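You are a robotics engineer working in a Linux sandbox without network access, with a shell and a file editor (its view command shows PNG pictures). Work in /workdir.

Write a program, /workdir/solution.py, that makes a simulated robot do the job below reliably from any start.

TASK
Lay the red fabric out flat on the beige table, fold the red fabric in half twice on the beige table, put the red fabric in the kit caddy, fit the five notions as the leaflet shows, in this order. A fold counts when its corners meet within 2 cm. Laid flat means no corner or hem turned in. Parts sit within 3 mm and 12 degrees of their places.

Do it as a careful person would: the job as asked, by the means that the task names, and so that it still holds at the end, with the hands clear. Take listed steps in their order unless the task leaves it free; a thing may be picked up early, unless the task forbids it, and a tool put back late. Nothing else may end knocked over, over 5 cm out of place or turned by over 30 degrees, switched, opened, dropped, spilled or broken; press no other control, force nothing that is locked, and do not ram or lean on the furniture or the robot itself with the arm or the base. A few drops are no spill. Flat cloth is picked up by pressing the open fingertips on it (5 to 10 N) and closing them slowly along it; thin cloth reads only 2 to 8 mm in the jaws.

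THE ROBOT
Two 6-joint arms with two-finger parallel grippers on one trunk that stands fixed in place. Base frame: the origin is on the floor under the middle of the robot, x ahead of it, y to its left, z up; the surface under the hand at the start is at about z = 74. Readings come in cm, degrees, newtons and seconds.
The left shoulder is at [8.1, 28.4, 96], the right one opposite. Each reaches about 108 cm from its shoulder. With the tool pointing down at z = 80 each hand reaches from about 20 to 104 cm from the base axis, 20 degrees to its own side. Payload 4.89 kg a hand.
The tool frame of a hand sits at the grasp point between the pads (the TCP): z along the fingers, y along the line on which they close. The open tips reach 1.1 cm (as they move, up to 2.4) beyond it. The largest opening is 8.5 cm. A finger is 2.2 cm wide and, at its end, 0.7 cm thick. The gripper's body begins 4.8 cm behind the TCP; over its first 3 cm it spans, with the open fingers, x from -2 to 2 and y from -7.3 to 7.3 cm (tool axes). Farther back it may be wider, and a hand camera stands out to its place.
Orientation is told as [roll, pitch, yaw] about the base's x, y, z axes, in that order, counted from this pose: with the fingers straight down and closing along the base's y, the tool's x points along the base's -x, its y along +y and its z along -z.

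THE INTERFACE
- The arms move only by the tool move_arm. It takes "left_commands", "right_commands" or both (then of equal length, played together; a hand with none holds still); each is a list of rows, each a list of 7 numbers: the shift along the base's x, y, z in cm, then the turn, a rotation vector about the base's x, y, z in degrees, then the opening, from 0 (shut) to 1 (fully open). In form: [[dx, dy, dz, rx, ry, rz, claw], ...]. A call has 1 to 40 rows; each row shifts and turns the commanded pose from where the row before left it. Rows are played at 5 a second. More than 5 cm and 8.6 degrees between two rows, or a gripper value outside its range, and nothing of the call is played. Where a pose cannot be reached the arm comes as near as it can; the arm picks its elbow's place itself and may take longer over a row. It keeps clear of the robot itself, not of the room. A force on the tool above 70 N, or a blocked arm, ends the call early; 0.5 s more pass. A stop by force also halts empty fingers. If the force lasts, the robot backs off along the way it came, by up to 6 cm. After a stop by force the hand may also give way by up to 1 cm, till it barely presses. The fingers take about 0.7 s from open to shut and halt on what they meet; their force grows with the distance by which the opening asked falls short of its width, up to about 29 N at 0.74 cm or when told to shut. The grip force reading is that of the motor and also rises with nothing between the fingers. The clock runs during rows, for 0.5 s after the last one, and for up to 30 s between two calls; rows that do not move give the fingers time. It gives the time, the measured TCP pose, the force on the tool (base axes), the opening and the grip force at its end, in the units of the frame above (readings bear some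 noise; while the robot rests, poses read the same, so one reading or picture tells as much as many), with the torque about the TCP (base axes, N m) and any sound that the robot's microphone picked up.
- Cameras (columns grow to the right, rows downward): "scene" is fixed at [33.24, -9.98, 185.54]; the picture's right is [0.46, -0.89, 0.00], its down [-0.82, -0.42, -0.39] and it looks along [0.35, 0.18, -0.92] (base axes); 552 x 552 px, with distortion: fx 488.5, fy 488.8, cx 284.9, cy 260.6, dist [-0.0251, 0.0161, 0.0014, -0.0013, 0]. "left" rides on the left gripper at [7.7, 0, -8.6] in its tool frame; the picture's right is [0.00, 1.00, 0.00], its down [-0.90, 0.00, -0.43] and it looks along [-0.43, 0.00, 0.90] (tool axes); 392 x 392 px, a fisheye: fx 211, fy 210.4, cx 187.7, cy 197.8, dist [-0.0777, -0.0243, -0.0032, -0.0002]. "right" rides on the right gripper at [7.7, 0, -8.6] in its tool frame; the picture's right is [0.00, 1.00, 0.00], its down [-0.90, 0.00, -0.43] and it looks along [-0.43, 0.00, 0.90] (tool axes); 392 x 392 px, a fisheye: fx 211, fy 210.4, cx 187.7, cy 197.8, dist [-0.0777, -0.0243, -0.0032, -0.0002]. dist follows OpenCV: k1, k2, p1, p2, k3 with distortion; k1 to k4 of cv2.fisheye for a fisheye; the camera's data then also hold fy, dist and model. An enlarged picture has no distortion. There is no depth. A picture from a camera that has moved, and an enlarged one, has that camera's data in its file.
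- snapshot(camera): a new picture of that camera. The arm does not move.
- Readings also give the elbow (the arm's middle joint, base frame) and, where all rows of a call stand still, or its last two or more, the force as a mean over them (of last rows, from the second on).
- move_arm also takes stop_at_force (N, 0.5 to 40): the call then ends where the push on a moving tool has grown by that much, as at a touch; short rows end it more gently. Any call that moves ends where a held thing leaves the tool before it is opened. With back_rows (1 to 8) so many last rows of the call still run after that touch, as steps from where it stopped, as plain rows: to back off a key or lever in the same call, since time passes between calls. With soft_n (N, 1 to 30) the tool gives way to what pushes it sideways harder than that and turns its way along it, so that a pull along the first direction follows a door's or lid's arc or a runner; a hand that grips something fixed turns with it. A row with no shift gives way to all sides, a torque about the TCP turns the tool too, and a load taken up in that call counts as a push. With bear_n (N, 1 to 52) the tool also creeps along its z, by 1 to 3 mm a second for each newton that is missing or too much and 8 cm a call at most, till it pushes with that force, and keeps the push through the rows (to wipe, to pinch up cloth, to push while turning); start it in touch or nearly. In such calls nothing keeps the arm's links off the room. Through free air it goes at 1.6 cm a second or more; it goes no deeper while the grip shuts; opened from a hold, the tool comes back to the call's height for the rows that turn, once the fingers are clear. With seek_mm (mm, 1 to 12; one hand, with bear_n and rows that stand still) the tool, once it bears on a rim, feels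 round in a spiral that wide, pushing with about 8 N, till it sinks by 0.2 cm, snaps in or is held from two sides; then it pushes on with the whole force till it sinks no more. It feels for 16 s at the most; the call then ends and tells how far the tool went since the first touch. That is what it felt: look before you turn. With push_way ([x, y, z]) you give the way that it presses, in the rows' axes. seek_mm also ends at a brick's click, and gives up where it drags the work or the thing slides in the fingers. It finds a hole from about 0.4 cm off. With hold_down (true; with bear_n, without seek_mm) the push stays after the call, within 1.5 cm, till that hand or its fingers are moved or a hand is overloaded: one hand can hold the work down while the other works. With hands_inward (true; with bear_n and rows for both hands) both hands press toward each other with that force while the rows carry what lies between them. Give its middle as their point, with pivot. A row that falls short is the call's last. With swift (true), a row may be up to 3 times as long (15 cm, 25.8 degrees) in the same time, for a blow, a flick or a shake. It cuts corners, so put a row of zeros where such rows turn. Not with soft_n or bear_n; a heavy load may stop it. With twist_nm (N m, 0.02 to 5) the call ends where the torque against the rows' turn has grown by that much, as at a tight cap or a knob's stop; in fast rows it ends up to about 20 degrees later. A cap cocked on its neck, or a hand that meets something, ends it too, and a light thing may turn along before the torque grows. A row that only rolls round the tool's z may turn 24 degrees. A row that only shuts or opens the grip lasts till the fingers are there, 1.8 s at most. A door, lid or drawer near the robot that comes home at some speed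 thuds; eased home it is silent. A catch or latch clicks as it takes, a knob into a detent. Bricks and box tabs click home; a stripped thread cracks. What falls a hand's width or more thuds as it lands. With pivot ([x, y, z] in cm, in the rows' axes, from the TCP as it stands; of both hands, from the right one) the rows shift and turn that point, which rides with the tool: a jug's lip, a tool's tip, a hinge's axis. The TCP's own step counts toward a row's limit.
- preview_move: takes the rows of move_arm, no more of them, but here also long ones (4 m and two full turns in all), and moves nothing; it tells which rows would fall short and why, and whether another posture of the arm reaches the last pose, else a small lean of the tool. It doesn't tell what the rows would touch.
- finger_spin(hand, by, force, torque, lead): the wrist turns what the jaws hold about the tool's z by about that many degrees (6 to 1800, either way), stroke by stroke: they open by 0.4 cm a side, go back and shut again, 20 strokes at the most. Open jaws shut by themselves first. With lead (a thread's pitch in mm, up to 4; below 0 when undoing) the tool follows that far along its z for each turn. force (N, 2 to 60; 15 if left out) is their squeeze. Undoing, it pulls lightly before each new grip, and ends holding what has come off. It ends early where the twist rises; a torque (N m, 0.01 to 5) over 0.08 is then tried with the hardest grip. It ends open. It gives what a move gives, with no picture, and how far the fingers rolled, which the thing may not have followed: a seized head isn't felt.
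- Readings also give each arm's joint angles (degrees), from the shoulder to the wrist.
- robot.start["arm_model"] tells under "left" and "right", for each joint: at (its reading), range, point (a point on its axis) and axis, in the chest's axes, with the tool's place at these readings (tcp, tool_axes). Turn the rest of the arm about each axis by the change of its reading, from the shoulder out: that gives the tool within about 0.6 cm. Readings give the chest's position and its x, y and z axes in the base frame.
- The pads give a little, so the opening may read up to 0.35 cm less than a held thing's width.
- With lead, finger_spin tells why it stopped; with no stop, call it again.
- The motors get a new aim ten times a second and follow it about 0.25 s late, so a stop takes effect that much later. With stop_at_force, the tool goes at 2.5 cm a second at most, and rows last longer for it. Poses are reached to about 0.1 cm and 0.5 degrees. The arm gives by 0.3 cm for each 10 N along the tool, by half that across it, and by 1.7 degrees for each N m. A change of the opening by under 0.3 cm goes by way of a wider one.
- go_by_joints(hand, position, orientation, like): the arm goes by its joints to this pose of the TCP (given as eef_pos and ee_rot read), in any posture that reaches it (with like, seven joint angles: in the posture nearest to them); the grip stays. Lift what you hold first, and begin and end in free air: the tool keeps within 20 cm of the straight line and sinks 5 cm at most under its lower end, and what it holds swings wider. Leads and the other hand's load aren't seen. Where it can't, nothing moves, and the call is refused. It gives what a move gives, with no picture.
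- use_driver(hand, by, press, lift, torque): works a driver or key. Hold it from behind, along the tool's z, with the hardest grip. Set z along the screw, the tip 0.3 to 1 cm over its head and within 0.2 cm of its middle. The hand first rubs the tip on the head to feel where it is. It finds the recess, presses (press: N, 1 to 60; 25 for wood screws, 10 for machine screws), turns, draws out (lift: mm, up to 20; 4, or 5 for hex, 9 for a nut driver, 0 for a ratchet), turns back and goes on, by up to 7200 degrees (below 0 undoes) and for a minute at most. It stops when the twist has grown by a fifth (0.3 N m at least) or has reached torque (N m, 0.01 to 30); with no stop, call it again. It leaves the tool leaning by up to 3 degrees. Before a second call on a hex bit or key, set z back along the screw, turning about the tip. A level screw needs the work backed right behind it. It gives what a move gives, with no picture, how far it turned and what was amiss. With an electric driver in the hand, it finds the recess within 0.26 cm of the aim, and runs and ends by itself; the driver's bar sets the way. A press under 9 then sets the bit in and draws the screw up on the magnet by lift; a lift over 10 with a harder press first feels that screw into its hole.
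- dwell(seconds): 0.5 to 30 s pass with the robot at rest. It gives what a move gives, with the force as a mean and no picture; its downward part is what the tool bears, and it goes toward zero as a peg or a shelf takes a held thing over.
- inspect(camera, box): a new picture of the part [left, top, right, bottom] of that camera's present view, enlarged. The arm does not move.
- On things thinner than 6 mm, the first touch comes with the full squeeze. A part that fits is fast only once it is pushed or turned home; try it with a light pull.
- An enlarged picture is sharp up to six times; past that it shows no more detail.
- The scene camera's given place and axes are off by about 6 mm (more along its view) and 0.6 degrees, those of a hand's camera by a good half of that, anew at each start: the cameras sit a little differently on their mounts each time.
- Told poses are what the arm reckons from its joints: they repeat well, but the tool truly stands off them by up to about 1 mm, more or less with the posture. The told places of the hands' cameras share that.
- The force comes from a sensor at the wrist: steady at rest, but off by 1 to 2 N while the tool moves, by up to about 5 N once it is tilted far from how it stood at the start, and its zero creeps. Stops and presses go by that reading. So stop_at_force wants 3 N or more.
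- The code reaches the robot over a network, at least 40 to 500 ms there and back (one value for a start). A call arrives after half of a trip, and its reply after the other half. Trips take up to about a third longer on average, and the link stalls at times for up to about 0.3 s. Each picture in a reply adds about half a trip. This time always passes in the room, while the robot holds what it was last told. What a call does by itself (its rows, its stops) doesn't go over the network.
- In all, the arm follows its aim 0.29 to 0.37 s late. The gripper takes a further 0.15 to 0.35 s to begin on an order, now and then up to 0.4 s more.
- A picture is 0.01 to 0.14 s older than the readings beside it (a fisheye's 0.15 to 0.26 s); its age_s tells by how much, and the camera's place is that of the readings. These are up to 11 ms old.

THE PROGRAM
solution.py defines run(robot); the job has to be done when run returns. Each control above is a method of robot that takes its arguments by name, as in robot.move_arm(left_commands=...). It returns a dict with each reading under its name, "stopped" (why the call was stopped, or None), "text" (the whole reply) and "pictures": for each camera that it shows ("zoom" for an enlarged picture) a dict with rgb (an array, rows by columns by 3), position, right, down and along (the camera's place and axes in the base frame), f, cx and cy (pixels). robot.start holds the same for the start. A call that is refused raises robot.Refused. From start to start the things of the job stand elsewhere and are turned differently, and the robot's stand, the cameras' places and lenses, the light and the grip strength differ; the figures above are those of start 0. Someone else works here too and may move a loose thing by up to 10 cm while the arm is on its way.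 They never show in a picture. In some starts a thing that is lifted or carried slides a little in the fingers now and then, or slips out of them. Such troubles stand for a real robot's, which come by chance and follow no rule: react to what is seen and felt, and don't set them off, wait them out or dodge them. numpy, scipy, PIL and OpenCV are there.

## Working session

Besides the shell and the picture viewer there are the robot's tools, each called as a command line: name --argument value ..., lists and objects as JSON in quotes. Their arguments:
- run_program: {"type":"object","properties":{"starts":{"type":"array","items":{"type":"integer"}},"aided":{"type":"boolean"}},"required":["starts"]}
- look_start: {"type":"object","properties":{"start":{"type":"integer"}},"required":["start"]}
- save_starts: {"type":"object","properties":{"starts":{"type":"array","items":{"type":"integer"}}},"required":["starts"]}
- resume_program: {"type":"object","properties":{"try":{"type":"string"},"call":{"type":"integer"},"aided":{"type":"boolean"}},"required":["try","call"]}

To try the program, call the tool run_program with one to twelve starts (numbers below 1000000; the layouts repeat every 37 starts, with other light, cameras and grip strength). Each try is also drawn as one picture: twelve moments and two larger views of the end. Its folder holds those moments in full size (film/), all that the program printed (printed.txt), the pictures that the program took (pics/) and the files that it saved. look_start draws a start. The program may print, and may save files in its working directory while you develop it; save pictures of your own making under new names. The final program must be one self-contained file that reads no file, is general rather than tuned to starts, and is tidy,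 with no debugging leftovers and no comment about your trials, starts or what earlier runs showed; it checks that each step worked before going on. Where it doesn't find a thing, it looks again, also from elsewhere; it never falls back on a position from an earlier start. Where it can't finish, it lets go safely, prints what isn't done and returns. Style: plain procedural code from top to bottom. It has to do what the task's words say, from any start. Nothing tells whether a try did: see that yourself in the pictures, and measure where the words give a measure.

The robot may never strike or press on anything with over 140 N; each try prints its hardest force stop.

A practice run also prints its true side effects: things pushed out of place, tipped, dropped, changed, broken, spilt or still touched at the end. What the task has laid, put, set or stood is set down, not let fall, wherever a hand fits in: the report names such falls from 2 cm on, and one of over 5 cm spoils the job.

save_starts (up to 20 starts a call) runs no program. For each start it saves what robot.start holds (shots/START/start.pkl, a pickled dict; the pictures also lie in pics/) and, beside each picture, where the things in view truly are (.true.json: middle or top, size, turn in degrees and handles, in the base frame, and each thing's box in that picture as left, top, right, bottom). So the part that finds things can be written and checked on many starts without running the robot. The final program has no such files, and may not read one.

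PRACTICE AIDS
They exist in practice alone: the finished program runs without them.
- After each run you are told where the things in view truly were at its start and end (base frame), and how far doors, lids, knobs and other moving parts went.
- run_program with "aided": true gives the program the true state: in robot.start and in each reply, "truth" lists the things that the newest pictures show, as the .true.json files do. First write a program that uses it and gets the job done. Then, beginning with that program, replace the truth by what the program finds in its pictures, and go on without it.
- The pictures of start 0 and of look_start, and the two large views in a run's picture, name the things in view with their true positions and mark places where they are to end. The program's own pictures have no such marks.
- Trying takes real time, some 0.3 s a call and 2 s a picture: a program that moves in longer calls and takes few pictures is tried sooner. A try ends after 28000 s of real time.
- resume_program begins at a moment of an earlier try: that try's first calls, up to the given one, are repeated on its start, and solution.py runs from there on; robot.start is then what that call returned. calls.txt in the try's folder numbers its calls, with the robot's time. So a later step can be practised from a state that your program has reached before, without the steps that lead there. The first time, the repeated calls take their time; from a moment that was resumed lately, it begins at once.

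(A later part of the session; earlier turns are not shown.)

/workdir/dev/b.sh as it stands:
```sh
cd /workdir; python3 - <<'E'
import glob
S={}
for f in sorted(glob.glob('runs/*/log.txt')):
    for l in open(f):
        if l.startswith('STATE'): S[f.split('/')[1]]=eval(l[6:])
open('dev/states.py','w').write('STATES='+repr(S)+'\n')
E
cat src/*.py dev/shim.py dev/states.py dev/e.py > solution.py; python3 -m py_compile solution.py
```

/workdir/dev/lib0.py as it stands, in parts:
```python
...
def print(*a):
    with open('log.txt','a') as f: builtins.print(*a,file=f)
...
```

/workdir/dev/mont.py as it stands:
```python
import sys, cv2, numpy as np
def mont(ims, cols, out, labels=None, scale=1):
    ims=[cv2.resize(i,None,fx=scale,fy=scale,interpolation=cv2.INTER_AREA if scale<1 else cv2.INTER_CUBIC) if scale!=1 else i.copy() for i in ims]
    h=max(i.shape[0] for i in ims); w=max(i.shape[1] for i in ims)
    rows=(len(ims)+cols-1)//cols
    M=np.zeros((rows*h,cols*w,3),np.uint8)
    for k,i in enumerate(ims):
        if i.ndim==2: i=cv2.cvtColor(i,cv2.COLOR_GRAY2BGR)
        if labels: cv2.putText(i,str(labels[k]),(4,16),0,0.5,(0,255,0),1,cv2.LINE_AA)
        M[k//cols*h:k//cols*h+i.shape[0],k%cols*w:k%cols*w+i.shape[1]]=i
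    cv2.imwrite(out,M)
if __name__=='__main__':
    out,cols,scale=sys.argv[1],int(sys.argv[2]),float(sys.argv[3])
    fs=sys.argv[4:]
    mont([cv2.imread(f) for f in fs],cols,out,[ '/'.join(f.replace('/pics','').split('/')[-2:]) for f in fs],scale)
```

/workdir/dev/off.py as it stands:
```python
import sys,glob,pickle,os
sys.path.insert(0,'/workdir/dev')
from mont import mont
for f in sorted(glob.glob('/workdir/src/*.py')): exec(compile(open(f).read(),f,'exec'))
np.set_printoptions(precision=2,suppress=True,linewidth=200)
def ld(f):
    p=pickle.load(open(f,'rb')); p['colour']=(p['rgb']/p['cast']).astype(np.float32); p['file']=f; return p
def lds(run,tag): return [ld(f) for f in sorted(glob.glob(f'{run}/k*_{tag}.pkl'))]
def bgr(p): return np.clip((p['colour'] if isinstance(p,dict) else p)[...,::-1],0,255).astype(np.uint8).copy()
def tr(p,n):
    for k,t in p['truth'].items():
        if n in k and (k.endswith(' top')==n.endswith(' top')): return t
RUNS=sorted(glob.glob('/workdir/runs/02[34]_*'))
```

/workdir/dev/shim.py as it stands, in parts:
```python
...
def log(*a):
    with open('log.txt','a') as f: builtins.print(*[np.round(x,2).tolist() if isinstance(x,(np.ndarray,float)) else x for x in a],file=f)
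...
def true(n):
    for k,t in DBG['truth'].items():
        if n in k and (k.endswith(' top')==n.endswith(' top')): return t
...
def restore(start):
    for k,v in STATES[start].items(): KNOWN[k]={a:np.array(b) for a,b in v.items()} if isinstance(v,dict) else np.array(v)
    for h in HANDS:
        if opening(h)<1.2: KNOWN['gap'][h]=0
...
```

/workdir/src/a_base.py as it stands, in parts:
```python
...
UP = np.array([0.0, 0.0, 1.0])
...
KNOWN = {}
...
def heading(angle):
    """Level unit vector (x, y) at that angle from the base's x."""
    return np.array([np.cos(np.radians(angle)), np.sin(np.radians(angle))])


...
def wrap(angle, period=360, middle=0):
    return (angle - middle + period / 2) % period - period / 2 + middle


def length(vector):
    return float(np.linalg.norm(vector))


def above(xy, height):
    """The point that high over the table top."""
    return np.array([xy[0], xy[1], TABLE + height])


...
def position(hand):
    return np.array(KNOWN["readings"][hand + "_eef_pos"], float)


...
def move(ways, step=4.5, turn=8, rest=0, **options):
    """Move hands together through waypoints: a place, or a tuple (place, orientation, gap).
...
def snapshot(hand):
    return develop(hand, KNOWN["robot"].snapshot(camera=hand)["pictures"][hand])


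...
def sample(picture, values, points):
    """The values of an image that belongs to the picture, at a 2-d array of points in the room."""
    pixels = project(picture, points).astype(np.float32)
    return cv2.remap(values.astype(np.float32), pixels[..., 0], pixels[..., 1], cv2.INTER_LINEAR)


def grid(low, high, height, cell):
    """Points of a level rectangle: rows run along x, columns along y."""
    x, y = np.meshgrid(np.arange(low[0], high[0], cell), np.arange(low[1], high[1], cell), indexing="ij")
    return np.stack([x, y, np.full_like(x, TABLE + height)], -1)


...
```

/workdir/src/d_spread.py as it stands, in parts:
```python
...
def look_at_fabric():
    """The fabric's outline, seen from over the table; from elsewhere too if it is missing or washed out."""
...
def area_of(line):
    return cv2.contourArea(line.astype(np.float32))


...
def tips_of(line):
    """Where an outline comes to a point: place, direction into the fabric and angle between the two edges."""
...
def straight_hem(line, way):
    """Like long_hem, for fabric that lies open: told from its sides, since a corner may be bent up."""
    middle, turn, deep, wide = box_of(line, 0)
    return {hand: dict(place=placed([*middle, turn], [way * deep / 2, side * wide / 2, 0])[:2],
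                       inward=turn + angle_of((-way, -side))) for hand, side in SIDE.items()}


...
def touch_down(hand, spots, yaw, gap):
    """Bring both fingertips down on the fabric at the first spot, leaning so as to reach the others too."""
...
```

View /workdir/v/a.png

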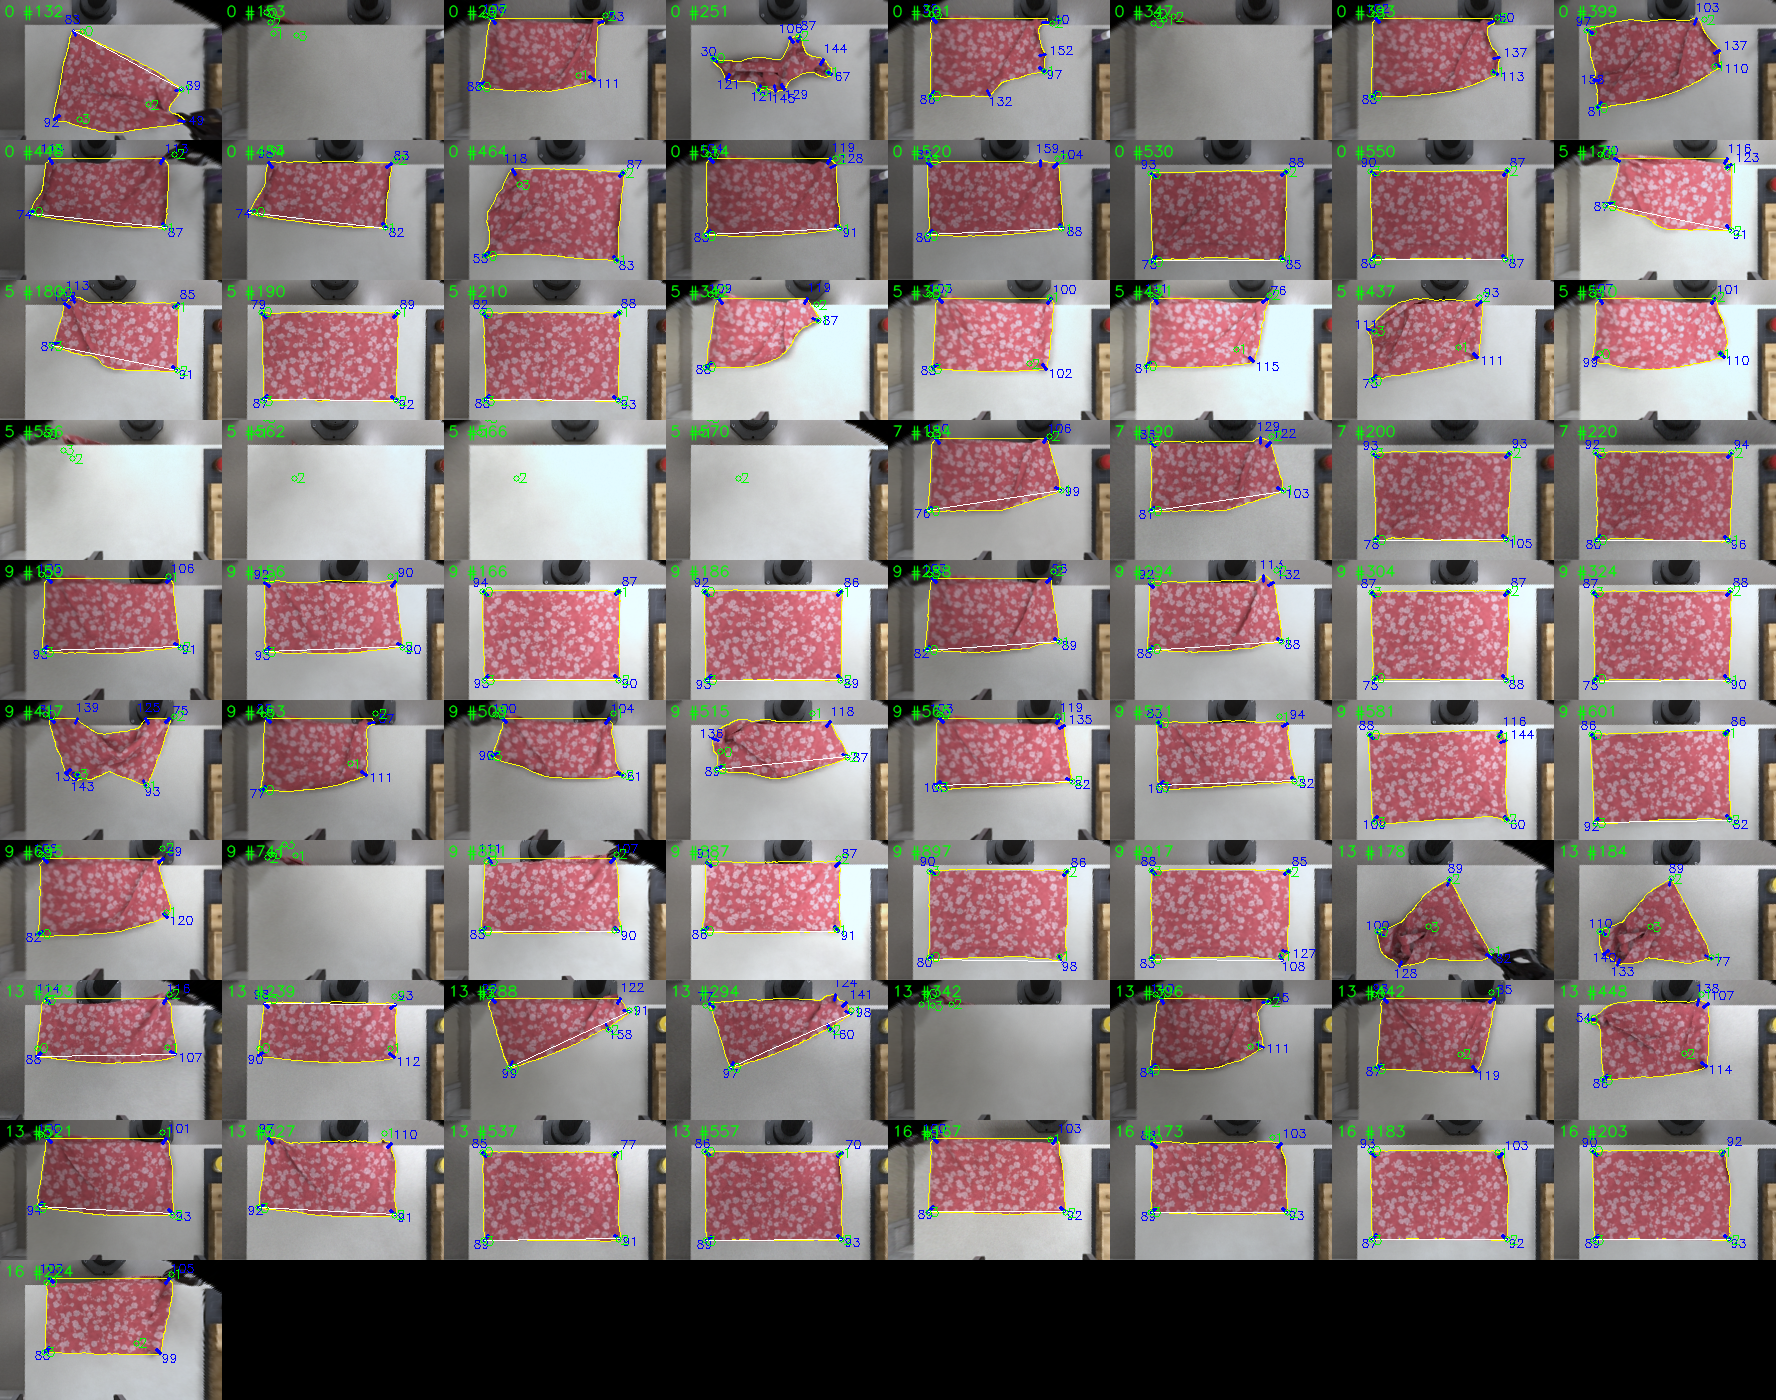

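```bash
cd /workdir && cat > dev/fo.py <<'E'
import sys,re,glob,numpy as np
for r in sys.argv[1:]:
    L=open(r+'/log.txt').read().split('\n'); on=False; print('==',r); T=np.zeros(3)
    for l in L:
        if l.startswith('STATE'): T=np.array([*eval(l[6:])['table'],74])
        if l.startswith('TRUE look'):
            C=np.array(eval(re.search(r'\[\[.*\]\]',l).group(0)))-T; last=l.split()[1][4:]+' '+' | '.join('%.1f %.1f %.1f'%tuple(c) for c in C)
            if on: print(last)
        if l.startswith('> spread_fabric'): on=True; print(last,l.split('..')[-1])
        if l.startswith('> pinch'): on=False
E
python3 dev/fo.py runs/034_start{0,3,5,7,13}
```

```text
== runs/034_start0
#550 32.1 5.2 0.1 | 31.8 49.8 0.9 | 2.2 50.5 0.1 | 2.4 4.9 0.1  [[60.55, -12.09], 0.18, 29.05, 45.19]
#560 28.0 5.0 0.1 | 27.8 50.0 0.9 | -1.8 50.6 0.0 | -1.7 5.4 -0.2
#583 27.9 5.0 0.2 | 27.8 50.3 0.2 | 27.9 50.5 0.4 | 27.8 5.7 1.1
#591 27.9 -1.6 -0.5 | 28.2 43.8 0.2 | 28.3 44.0 0.5 | 27.7 -1.1 0.9
#604 27.9 44.4 1.9 | 28.0 43.8 0.1 | 28.0 44.0 0.4 | 27.8 45.0 0.1
#622 -1.0 49.3 1.9 | -0.4 49.4 0.1 | -0.6 49.4 0.3 | -1.4 49.2 -0.3
#635 23.9 65.1 3.2 | 24.3 64.5 1.6 | 24.4 64.4 2.0 | 24.3 64.3 2.1
== runs/034_start3
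#326 32.3 5.6 0.1 | 32.2 50.2 0.1 | 2.8 50.9 0.4 | 2.7 5.2 0.1  [[60.58, -21.93], -0.18, 28.96, 44.78]
#336 28.2 5.0 0.1 | 27.9 50.7 0.1 | -1.4 50.7 -0.5 | -1.5 5.2 -0.4
#365 27.7 4.9 0.1 | 27.8 50.5 0.1 | 27.9 50.5 0.1 | 27.9 5.3 0.7
#373 27.6 -1.4 -1.0 | 27.8 43.9 0.1 | 27.8 43.9 0.1 | 28.0 -1.5 0.6
#386 27.4 44.4 2.0 | 27.8 43.7 0.1 | 27.8 43.8 0.2 | 27.9 45.1 0.3
#404 -0.8 48.8 2.0 | -0.1 49.3 0.0 | -0.3 49.3 0.1 | -1.4 49.4 -0.1
#417 24.1 65.8 3.0 | 28.4 78.3 1.1 | 24.4 66.6 1.1 | 24.0 65.0 1.3
== runs/034_start5
#210 2.9 4.8 0.1 | 2.8 50.5 0.1 | 32.2 50.2 0.1 | 32.3 5.6 0.1  [[71.09, -6.74], -0.02, 29.15, 44.59]
#220 -1.7 4.9 -0.2 | -1.2 50.5 -1.1 | 27.8 50.7 0.1 | 27.8 5.2 0.1
#233 27.4 5.1 0.9 | 28.3 49.6 0.7 | 27.0 50.9 0.1 | 27.6 5.3 0.1
#241 27.9 -1.7 0.8 | 27.9 43.1 0.7 | 26.6 44.4 0.1 | 28.2 -1.4 0.0
#254 28.0 47.1 0.1 | 28.1 44.4 0.1 | 26.6 45.1 0.1 | 28.7 45.4 0.8
#258 28.0 47.1 0.1 | 28.1 44.4 0.1 | 26.6 45.1 0.1 | 28.7 45.4 0.8
== runs/034_start7
#220 32.2 6.2 0.5 | 32.2 50.3 0.3 | 3.0 51.3 0.1 | 3.0 5.7 0.1  [[70.9, -16.11], -0.5, 29.16, 44.76]
#230 28.2 5.0 0.6 | 27.6 50.3 0.3 | -1.5 50.2 -0.6 | -1.1 4.9 -0.7
#244 28.4 5.3 0.4 | 28.4 50.1 0.5 | 28.3 50.0 1.0 | 28.1 5.5 0.7
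#252 28.3 -1.5 0.3 | 27.6 43.8 0.5 | 27.5 43.7 1.0 | 28.0 -1.2 0.7
#265 27.7 44.9 0.9 | 27.7 43.7 0.4 | 27.6 43.6 0.4 | 27.2 45.5 0.5
#283 -0.9 49.6 0.9 | 0.3 49.6 0.4 | 0.3 49.5 0.5 | -1.6 49.1 0.4
#296 24.2 65.0 2.5 | 15.6 62.7 3.4 | 15.6 63.2 4.1 | 24.9 64.2 2.5
== runs/034_start13
#557 2.6 4.8 0.4 | 3.1 50.0 1.5 | 31.9 50.6 0.1 | 32.2 5.3 0.1  [[55.93, -17.07], 0.34, 29.21, 45.06]
#567 -2.0 5.4 -0.5 | -1.0 49.6 1.6 | 27.6 50.9 0.1 | 27.5 5.3 0.1
#591 27.7 5.3 1.0 | 26.3 48.6 0.4 | 27.9 50.6 0.1 | 27.5 5.3 0.1
#599 27.9 -1.4 0.5 | 26.1 42.1 0.4 | 27.7 44.3 0.1 | 27.5 -1.1 -0.9
#612 28.0 44.8 1.6 | 26.0 42.5 0.2 | 27.8 44.4 0.1 | 27.6 43.9 2.7
#630 -1.1 49.2 1.6 | 1.3 47.3 0.2 | -0.6 49.1 0.0 | -0.3 48.8 2.6
#643 23.9 64.3 1.7 | 26.5 65.5 1.3 | 25.0 63.3 1.1 | 24.0 65.0 2.7
```

```bash
cd /workdir && cp dev/e.py dev/e_full.py && cat > dev/e.py <<'E'
def see(tag):
    KNOWN['robot'].snapshot(camera='right'); log('C',tag,true('red fabric')['own_corners'],true('red fabric')['top_z'])
def press(c,inset,depth,secs):
    if touch_down('right',[above(c['place']+inset*heading(c['inward']),0)],wrap(c['inward'],180),0):
        move({'right':[position('right')-depth*UP]},step=0.5,rest=2)
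        if secs: KNOWN['readings']=KNOWN['robot'].dwell(seconds=secs)
        log('F',KNOWN['readings']['right_contact_force'])
        move({'right':[position('right')+6*UP]},step=2,rest=3)
    see('press %s %s %s'%(inset,depth,secs))
def experiment(robot):
    restore('028_start1')
    line=look_at_fabric(); see('start')
    c=straight_hem(line,1)['right']
    press(c,1.6,0.15,0)
    press(c,3.6,0.15,0)
    press(c,2.6,0.15,20)
    press(c,2.6,0.8,0)
    press(c,1.2,0.8,0)
    press(c,4.4,0.8,0)
    press(c,2.6,0.8,20)
    robot.dwell(seconds=20); see('wait')
E
bash dev/b.sh
```

```text
(no output)
```

resume_program --try "030_start1" --call 153 --aided true

```text
start 1: the program ran to its end; ended at 445 s after 51 calls; force stops 0; side effects: none; picture: runs/035_start1/film.png
truly, at the start (base frame, cm): red fabric middle [60.2, -6.3, 76.2], its own corners [[67.5, -11.2, 74.6], [58.5, 4.8, 74.6], [62.2, -9.7, 78.7], [61.6, -21.8, 74.1]], 20% lying open; beige table top [81.5, 32.0, 74.0], turned 90.0 degrees; kit caddy top [70.3, 35.0, 75.1], turned -90.0 degrees; fabric glue pen middle [53.1, 55.3, 77.6], turned -159.0 degrees; round tape measure middle [45.8, 40.8, 75.4], turned -90.0 degrees; brass thimble middle [47.3, 64.6, 75.1], turned 3.0 degrees; pincushion middle [43.0, 26.6, 76.3], turned -43.0 degrees; chalk liner middle [48.3, 33.8, 77.3], turned 168.0 degrees; kit caddy middle [66.2, 35.0, 76.0], turned -90.0 degrees; black class mat middle [61.0, 35.0, 74.1], turned -90.0 degrees
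truly, at the end (base frame, cm): red fabric middle [54.2, -10.9, 74.1], its own corners [[39.2, -33.7, 74.5], [39.5, 11.3, 74.1], [68.8, 11.9, 74.1], [67.9, -32.7, 74.8]], 99% lying open; beige table top [81.5, 32.0, 74.0], turned 90.0 degrees; kit caddy top [70.3, 35.0, 75.1], turned -90.0 degrees; fabric glue pen middle [53.1, 55.3, 77.6], turned -159.0 degrees; round tape measure middle [45.8, 40.8, 75.4], turned -90.0 degrees; brass thimble middle [47.3, 64.6, 75.1], turned 3.0 degrees; pincushion middle [43.0, 26.6, 76.3], turned -43.0 degrees; chalk liner middle [48.3, 33.8, 77.3], turned 168.0 degrees; black class mat middle [61.0, 35.0, 74.1], turned -90.0 degrees; kit caddy middle [66.2, 35.0, 76.0], turned -90.0 degrees
```

```bash
cd /workdir; grep -E '^(C|F|real|Trace|\w*Error) ' runs/035*/log.txt
```

```text
C start [[39.2, -33.7, 74.5], [39.5, 11.3, 74.1], [68.8, 11.9, 74.1], [68.0, -32.8, 75.1]] 75.1
F [-1.3, 0.2, 4.7]
C press 1.6 0.15 0 [[39.2, -33.7, 74.5], [39.5, 11.3, 74.1], [68.8, 11.9, 74.1], [67.9, -32.7, 74.8]] 74.9
F [-0.5, 1.0, 5.5]
C press 3.6 0.15 0 [[39.2, -33.7, 74.5], [39.5, 11.3, 74.1], [68.8, 11.9, 74.1], [67.9, -32.7, 74.8]] 74.9
F [-0.8, 0.4, 4.7]
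C press 2.6 0.15 20 [[39.2, -33.7, 74.5], [39.5, 11.3, 74.1], [68.8, 11.9, 74.1], [67.9, -32.7, 74.8]] 74.9
F [-5.6, -0.2, 18.8]
C press 2.6 0.8 0 [[39.2, -33.7, 74.5], [39.5, 11.3, 74.1], [68.8, 11.9, 74.1], [68.0, -32.7, 74.8]] 74.9
F [-4.6, 0.0, 17.9]
C press 1.2 0.8 0 [[39.2, -33.7, 74.5], [39.5, 11.3, 74.1], [68.8, 11.9, 74.1], [68.0, -32.7, 74.8]] 74.9
F [-4.4, -0.3, 19.3]
C press 4.4 0.8 0 [[39.2, -33.7, 74.5], [39.5, 11.3, 74.1], [68.8, 11.9, 74.1], [68.0, -32.7, 74.8]] 74.9
F [-4.1, -0.1, 19.3]
C press 2.6 0.8 20 [[39.2, -33.7, 74.5], [39.5, 11.3, 74.1], [68.8, 11.9, 74.1], [67.9, -32.7, 74.8]] 74.9
C wait [[39.2, -33.7, 74.5], [39.5, 11.3, 74.1], [68.8, 11.9, 74.1], [67.9, -32.7, 74.8]] 74.9
real 677.33 sim 423.0
```

```bash
cd /workdir && cat > dev/z.py <<'E'
from off import *
ims=[];lab=[]
for a in sys.argv[2:]:
    r,n=a.split(':'); p=ld(glob.glob(f'runs/{r}/k{int(n):03d}_fab.pkl')[0]); t=tr(p,'red fabric'); c=p['line'].mean(0)
    pts=grid(c-15,c+15,t['centre'][2]-74,0.1); im=bgr(sample(p,p['colour'],pts))
    for i,q in enumerate(t['own_corners']): cv2.circle(im,tuple(int(v) for v in ((np.array(q[:2])-(c-15))*10)[::-1]),2,(0,255,0),1)
    ims.append(im); lab.append(a[4:])
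mont(ims,int(sys.argv[1]),'v/a.png',lab)
E
python3 dev/z.py 5 034_start0:604 034_start3:386 034_start13:612 034_start5:254 034_start7:265 034_start0:635 034_start3:417 034_start13:643 034_start7:296 034_start7:283; grep -E '^  #(62[4-9]|63[0-2]) ' runs/034_start0/log.txt | cut -c1-110;  grep find_caddy runs/034_start0/log.txt | cut -c1-70; grep -E '^  #(28[6-9]|29[0-3]) ' runs/034_start7/log.txt | cut -c1-110;  grep -E '^  #(409|41[0-2]) ' runs/034_start3/log.txt | cut -c1-110; grep -E '^  #(63[5-8]) ' runs/034_start13/log.txt | cut -c1-110
```

```text
  #625 t=1569 l20 [40.43, 2.47, 80.39] [45.2, -0.4, -90.6] F[1.8, 0.9, -0.6] o5.98
  #626 t=1574 l18 [44.66, 2.35, 78.23] [44.9, 0.0, -91.1] F[1.9, 1.2, -1.3] o6.05
  #627 t=1577 l12 [42.29, 2.33, 76.4] [45.1, 0.0, -91.1] F[2.8, 1.4, 0.3] o0.32
  #628 t=1586 l40 [67.9, 25.0, 103.37] [-0.2, 0.5, -44.0] F[0.0, -0.2, 0.2] o0.28
  #629 t=1595 l40 [74.92, 26.63, 79.52] [25.1, -0.3, -0.2] F[0.2, 1.0, -1.1] o0.28
  #630 t=1597 l2 [74.79, 25.99, 78.4] [24.8, 0.1, -0.2] F[0.5, 0.9, -0.3] o0.28
  #631 t=1599 l4 [74.79, 25.99, 78.35] [24.8, 0.1, -0.2] F[0.3, 0.6, -0.8] o2.06
  #632 t=1603 l13 [74.81, 23.04, 88.41] [24.8, 0.1, -0.2] F[0.4, 0.5, -1.3] o2.06
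> find_caddy #24 t31 -> None [-10.43, 0.01, -0.09]
> find_caddy #613 t1529 -> None [-10.45, 0.03, -0.08]
> find_caddy #680 t1688 -> None [-10.43, 0.02, -0.04]
> find_caddy #703 t1734 -> None [-10.47, 0.21, -1.07]
> find_caddy #736 t1808 -> None [-10.45, -0.56, 3.23]
> find_caddy #766 t1861 -> None [-10.46, -0.52, 3.34]
> find_caddy #791 t1909 -> None [-10.47, -0.55, 3.35]
> find_caddy #816 t1960 -> None [-10.47, -0.57, 3.26]
> find_caddy #844 t2016 -> None [-10.46, -0.58, 3.29]
  #286 t=596 l20 [50.36, -2.44, 80.4] [45.1, -0.2, -90.6] F[0.6, 0.1, 0.0] o6.08
  #287 t=601 l18 [54.63, -2.58, 78.23] [44.8, 0.2, -91.1] F[0.0, 0.8, -1.0] o6.08
  #288 t=604 l12 [52.24, -2.59, 76.53] [45.1, -0.2, -90.6] F[0.4, 1.4, 1.8] o0.22
  #289 t=613 l40 [78.38, 21.42, 103.22] [-0.2, -0.2, -41.3] F[-1.0, 0.9, -1.9] o0.22
  #290 t=622 l40 [84.76, 20.99, 78.36] [25.1, -0.1, 0.3] F[-0.7, 1.7, -0.7] o0.22
  #291 t=622 l1 [84.85, 21.07, 78.37] [25.0, 0.0, -0.1] F[-0.5, 1.1, -0.7] o0.22
  #292 t=625 l4 [84.85, 21.07, 78.37] [25.0, -0.1, -0.1] F[-0.6, 0.7, -1.0] o2.12
  #293 t=628 l13 [84.8, 18.16, 88.44] [25.0, -0.1, -0.1] F[0.3, 1.9, -0.9] o2.09
  #409 t=832 l12 [42.18, -7.74, 76.46] [45.1, 0.3, -90.8] F[1.3, 0.8, -0.2] o0.28
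  #410 t=841 l40 [67.93, 14.88, 103.39] [0.2, -0.2, -43.8] F[-0.2, -0.3, -0.4] o0.24
  #411 t=850 l40 [74.76, 16.61, 79.46] [24.7, 0.0, 0.0] F[-0.5, 1.6, -0.8] o0.24
  #412 t=851 l2 [74.76, 16.05, 78.45] [25.1, -0.2, 0.0] F[-0.4, 1.8, -0.5] o0.24
  #635 t=1489 l12 [37.09, -2.85, 76.55] [45.7, 0.2, -91.1] F[1.2, 1.3, 5.4] o0.32
  #636 t=1498 l40 [63.29, 21.35, 103.26] [-0.8, 0.0, -41.3] F[-1.5, -0.7, -0.1] o0.27
  #637 t=1507 l40 [69.76, 21.04, 78.49] [25.5, -0.3, 0.1] F[-1.9, 3.3, 7.6] o0.27
  #638 t=1508 l1 [69.71, 21.0, 78.45] [24.9, -0.1, 0.1] F[-1.9, 3.2, 9.3] o0.32
```

View /workdir/v/a.png

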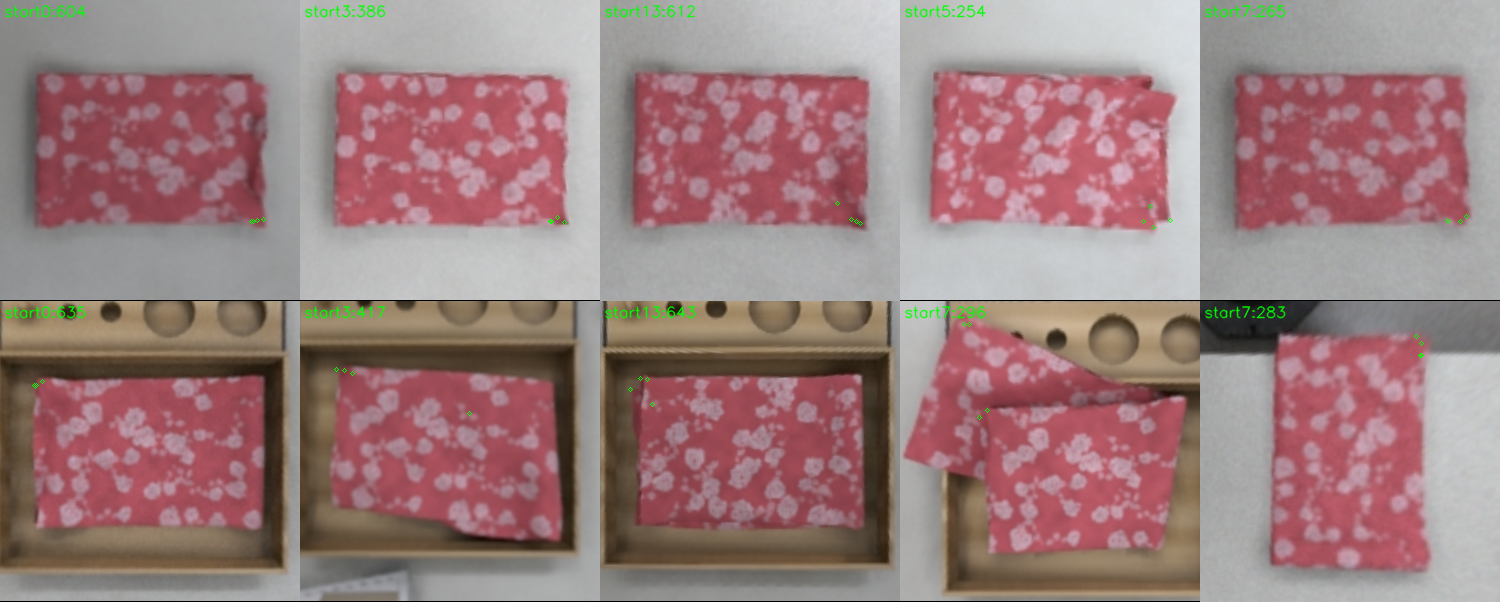

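```bash
cd /workdir && grep -B2 "out of reach, app" runs/034_start16/log.txt | cut -c1-330 | tail -3; sed -n '/find_caddy #680/,/find_caddy #766/p' runs/034_start0/log.txt | grep -v 'o8\.[45]\|plan_grip\|find_caddy' | sed -E 's/stopped in row.*asked.*/STOP/; s/\[-?0\.[0-9], -?0\.[0-9], /[/' | cut -c1-250; cat > dev/t4.py <<'E'
from off import *
for r in sorted(glob.glob('runs/034*')):
  o=[]
  for p in lds(r,'fab'):
    l=p['line']; T=np.array(p['known']['table']); C=np.array(tr(p,'red fabric')['own_corners'])
    if l is None or not 600<area_of(l)<1200 or l[:,0].min()>T[0] or C[:,2].max()>80: continue
    t=[max(tips_of(l),key=lambda t:t['place']@[1,s]) for s in(1,-1)]
    e=[np.linalg.norm(C[:,:2]-x['place'],axis=1).min() for x in t]
    o.append('%.1f/%.1f(%d,%d)'%(length(t[0]['place']-t[1]['place']),max(e),t[0]['angle'],t[1]['angle']))
  print(*o)
E
python3 dev/t4.py
```

```text
  #226 t=481 l18 [77.52, -18.83, 135.96] [62.9, -30.0, -105.9] F[-2.2, -2.1, 2.5] o0.23
  #227 t=485 l14 [77.55, -18.84, 135.93] [62.8, -30.3, -105.8] F[-2.0, -1.9, 2.9] o0.23
  #228 t=488 l26 [77.54, -30.56, 132.83] [86.0, -41.5, -121.1] F[-2.2, -2.3, 3.2] o0.23 left hand out of reach, approached as far as the arm can: row 5 (row 5: joint 3 at its end (1 is at the shoulder); short by 0.8 cm and 1.0 degrees)
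> fit_notion #680 t1688 tape measure -> None 
> sight_notion #686 t1696 pincushion -> [[59.48, 59.57, 78.03], 0.0] [[0.08, -0.03, 2.03], 0, None]
  #687 t=1701 l15 [59.52, 59.49, 79.81] [89.7] F[-0.6, -0.5, -0.5] o6.05
  #688 t=1704 l5 [59.5, 59.59, 77.6] [89.7] F[-0.1, -0.1, -0.3] o6.05
  #689 t=1705 l2 [59.49, 59.58, 77.3] [90.2] F[0.0, 0.0, -0.5] o6.05
  #690 t=1708 l5 [59.48, 59.57, 77.32] [90.2] F[-0.1, 0.0, 0.7] o4.76
  #691 t=1713 l19 [60.81, 44.6, 81.32] [89.8] F[-3.0, -8.9, 23.5] o3.29
> insert #691 t1713 pincushion 3.3 -> False [4.02, 3.29]
  #692 t=1717 l3 [60.91, 44.55, 81.47] [89.7] F[-0.2, -0.6, -0.2] o5.95
  #693 t=1719 l4 [60.71, 44.83, 83.3] [89.8] F[0.2, -0.3, -0.6] o5.95
  #694 t=1720 l1 [60.73, 44.84, 86.03] [89.8] F[-0.3, -0.4, -0.6] o5.95
> sight_notion #707 t1739 pincushion -> None -
> sight_notion #713 t1746 pincushion -> [[61.2, 46.01, 79.78], 1.78] [[0.1, -0.79, 1.88], 23, None]
  #714 t=1748 l4 [61.16, 46.03, 81.6] [15.2] F[-0.1, -0.4, 0.1] o6.05
  #715 t=1750 l5 [61.26, 46.08, 79.39] [15.2] F[0.1, -0.6, 0.1] o6.05
  #716 t=1752 l2 [61.26, 45.95, 79.09] [15.2] F[-0.4, -0.3, -0.1] o6.05
  #717 t=1753 l2 [61.17, 46.05, 79.12] [14.7] F[-0.1, -0.5, -0.3] o6.05
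  #718 t=1756 l5 [61.17, 46.05, 79.13] [14.7] F[-0.8, -0.2, 2.7] o4.87
  #719 t=1762 l23 [61.09, 45.58, 80.2] [88.8] F[0.1, 0.0, -0.8] o4.87
  #720 t=1763 l2 [61.11, 45.59, 80.31] [89.3] F[-0.5, -0.3, -0.6] o4.87
  #721 t=1767 l19 [61.12, 45.59, 79.13] [89.4] F[0.0, 0.0, 1.1] o4.87 STOP
  #722 t=1784 l5 [61.22, 45.6, 79.12] [89.2] F[-3.3, 0.1, 7.4] o4.87 the left tool went since the first touch: [0.08, 0.01, 0.0]
> insert #722 t1784 pincushion 3.3 -> False [1.82, 4.87]
  #723 t=1788 l14 [53.59, 45.1, 79.95] [-3.8, -0.5, 90.0] F[16.1, -1.3, 47.9] o4.87
  #724 t=1790 l25 [53.57, 45.17, 79.8] [-3.6, -0.6, 90.0] F[-1.7] o4.72 STOP
  #725 t=1792 l3 [53.51, 45.17, 79.93] [-3.4, -0.5, 90.0] F[-0.7] o5.98
  #726 t=1794 l4 [53.55, 45.18, 82.91] [-3.5, -0.5, 90.0] F[-1.0] o5.98
  #727 t=1795 l1 [53.5, 45.18, 86.0] [-3.5, -0.5, 90.0] F[-1.3] o5.98
> set_aside #727 t1795 pincushion 3.3 -> None 
> sight_notion #740 t1813 pincushion -> None -
> sight_notion #746 t1820 pincushion -> [[50.91, 45.36, 78.83], 0.29] [[-1.19, -0.04, 1.53], 42, None]
  #747 t=1823 l5 [50.9, 45.32, 80.03] [14.9] F[-0.7, -0.5, -0.4] o5.98
  #748 t=1825 l5 [50.92, 45.34, 77.91] [14.9] F[-0.3, -0.7, -0.2] o5.98
  #749 t=1827 l2 [50.9, 45.43, 77.62] [15.4] F[0.1, -0.1, -0.4] o5.98
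  #750 t=1828 l2 [50.94, 45.35, 77.62] [14.9] F[-0.2, -0.3, -0.1] o5.98
  #751 t=1832 l5 [50.93, 45.33, 77.59] [14.9] F[-0.4, -0.6, -0.5] o4.69
  #752 t=1837 l21 [57.98, 45.62, 80.32] [92.9] F[-0.5, -0.1, -0.5] o4.69
  #753 t=1838 l2 [57.98, 45.62, 80.3] [93.4] F[-0.2, -0.3, -0.8] o4.69
  #754 t=1843 l19 [58.0, 45.6, 78.37] [93.4] F[0.0, -0.8, 0.6] o4.69 STOP
> insert #754 t1843 pincushion 3.3 -> True [1.07, 4.69]
  #755 t=1845 l3 [57.99, 45.6, 78.39] [93.5] F[-0.2, -0.2, -0.3] o5.39
  #756 t=1847 l4 [58.01, 45.57, 81.39] [93.5] F[-0.3, -0.9, -1.1] o5.39
  #757 t=1848 l2 [58.01, 45.59, 85.96] [93.5] F[0.4, 0.0, -0.8] o5.39
38.4/5.6(111,88) 38.8/0.3(97,86) 42.5/1.5(113,88) 43.1/2.0(110,81) 45.9/1.0(87,74) 46.3/1.8(82,74) 45.0/0.6(91,83) 45.4/0.6(88,80)
46.1/3.5(107,88) 45.1/3.2(112,90) 43.9/0.6(91,99) 44.0/0.8(98,97) 38.1/4.0(111,84) 33.2/7.6(119,87) 34.5/8.3(114,86) 45.0/0.8(93,94) 45.4/0.4(91,92)
45.3/0.4(92,89) 45.1/0.4(93,89) 38.4/8.8(99,88)
38.4/5.6(94,89) 44.9/1.0(94,111)
45.6/0.6(90,81) 45.4/0.4(88,88) 45.5/0.9(89,95) 45.4/0.4(91,93)
42.2/0.4(91,87) 42.1/0.3(91,87) 40.3/0.5(87,88) 38.2/6.1(102,83) 36.0/7.1(115,81) 35.9/7.4(111,75) 43.4/2.8(110,99)
45.4/1.0(99,76) 44.8/0.6(103,81)
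45.3/0.4(91,93) 45.6/0.2(90,93) 44.7/0.7(89,82) 44.7/0.8(88,88) 26.8/3.8(93,139) 35.7/6.6(111,77) 44.3/0.3(61,90) 44.3/0.4(87,89) 45.3/1.1(82,103) 45.8/0.7(82,107) 43.8/1.6(120,82) 45.8/1.5(90,85) 45.3/1.0(91,86)
```

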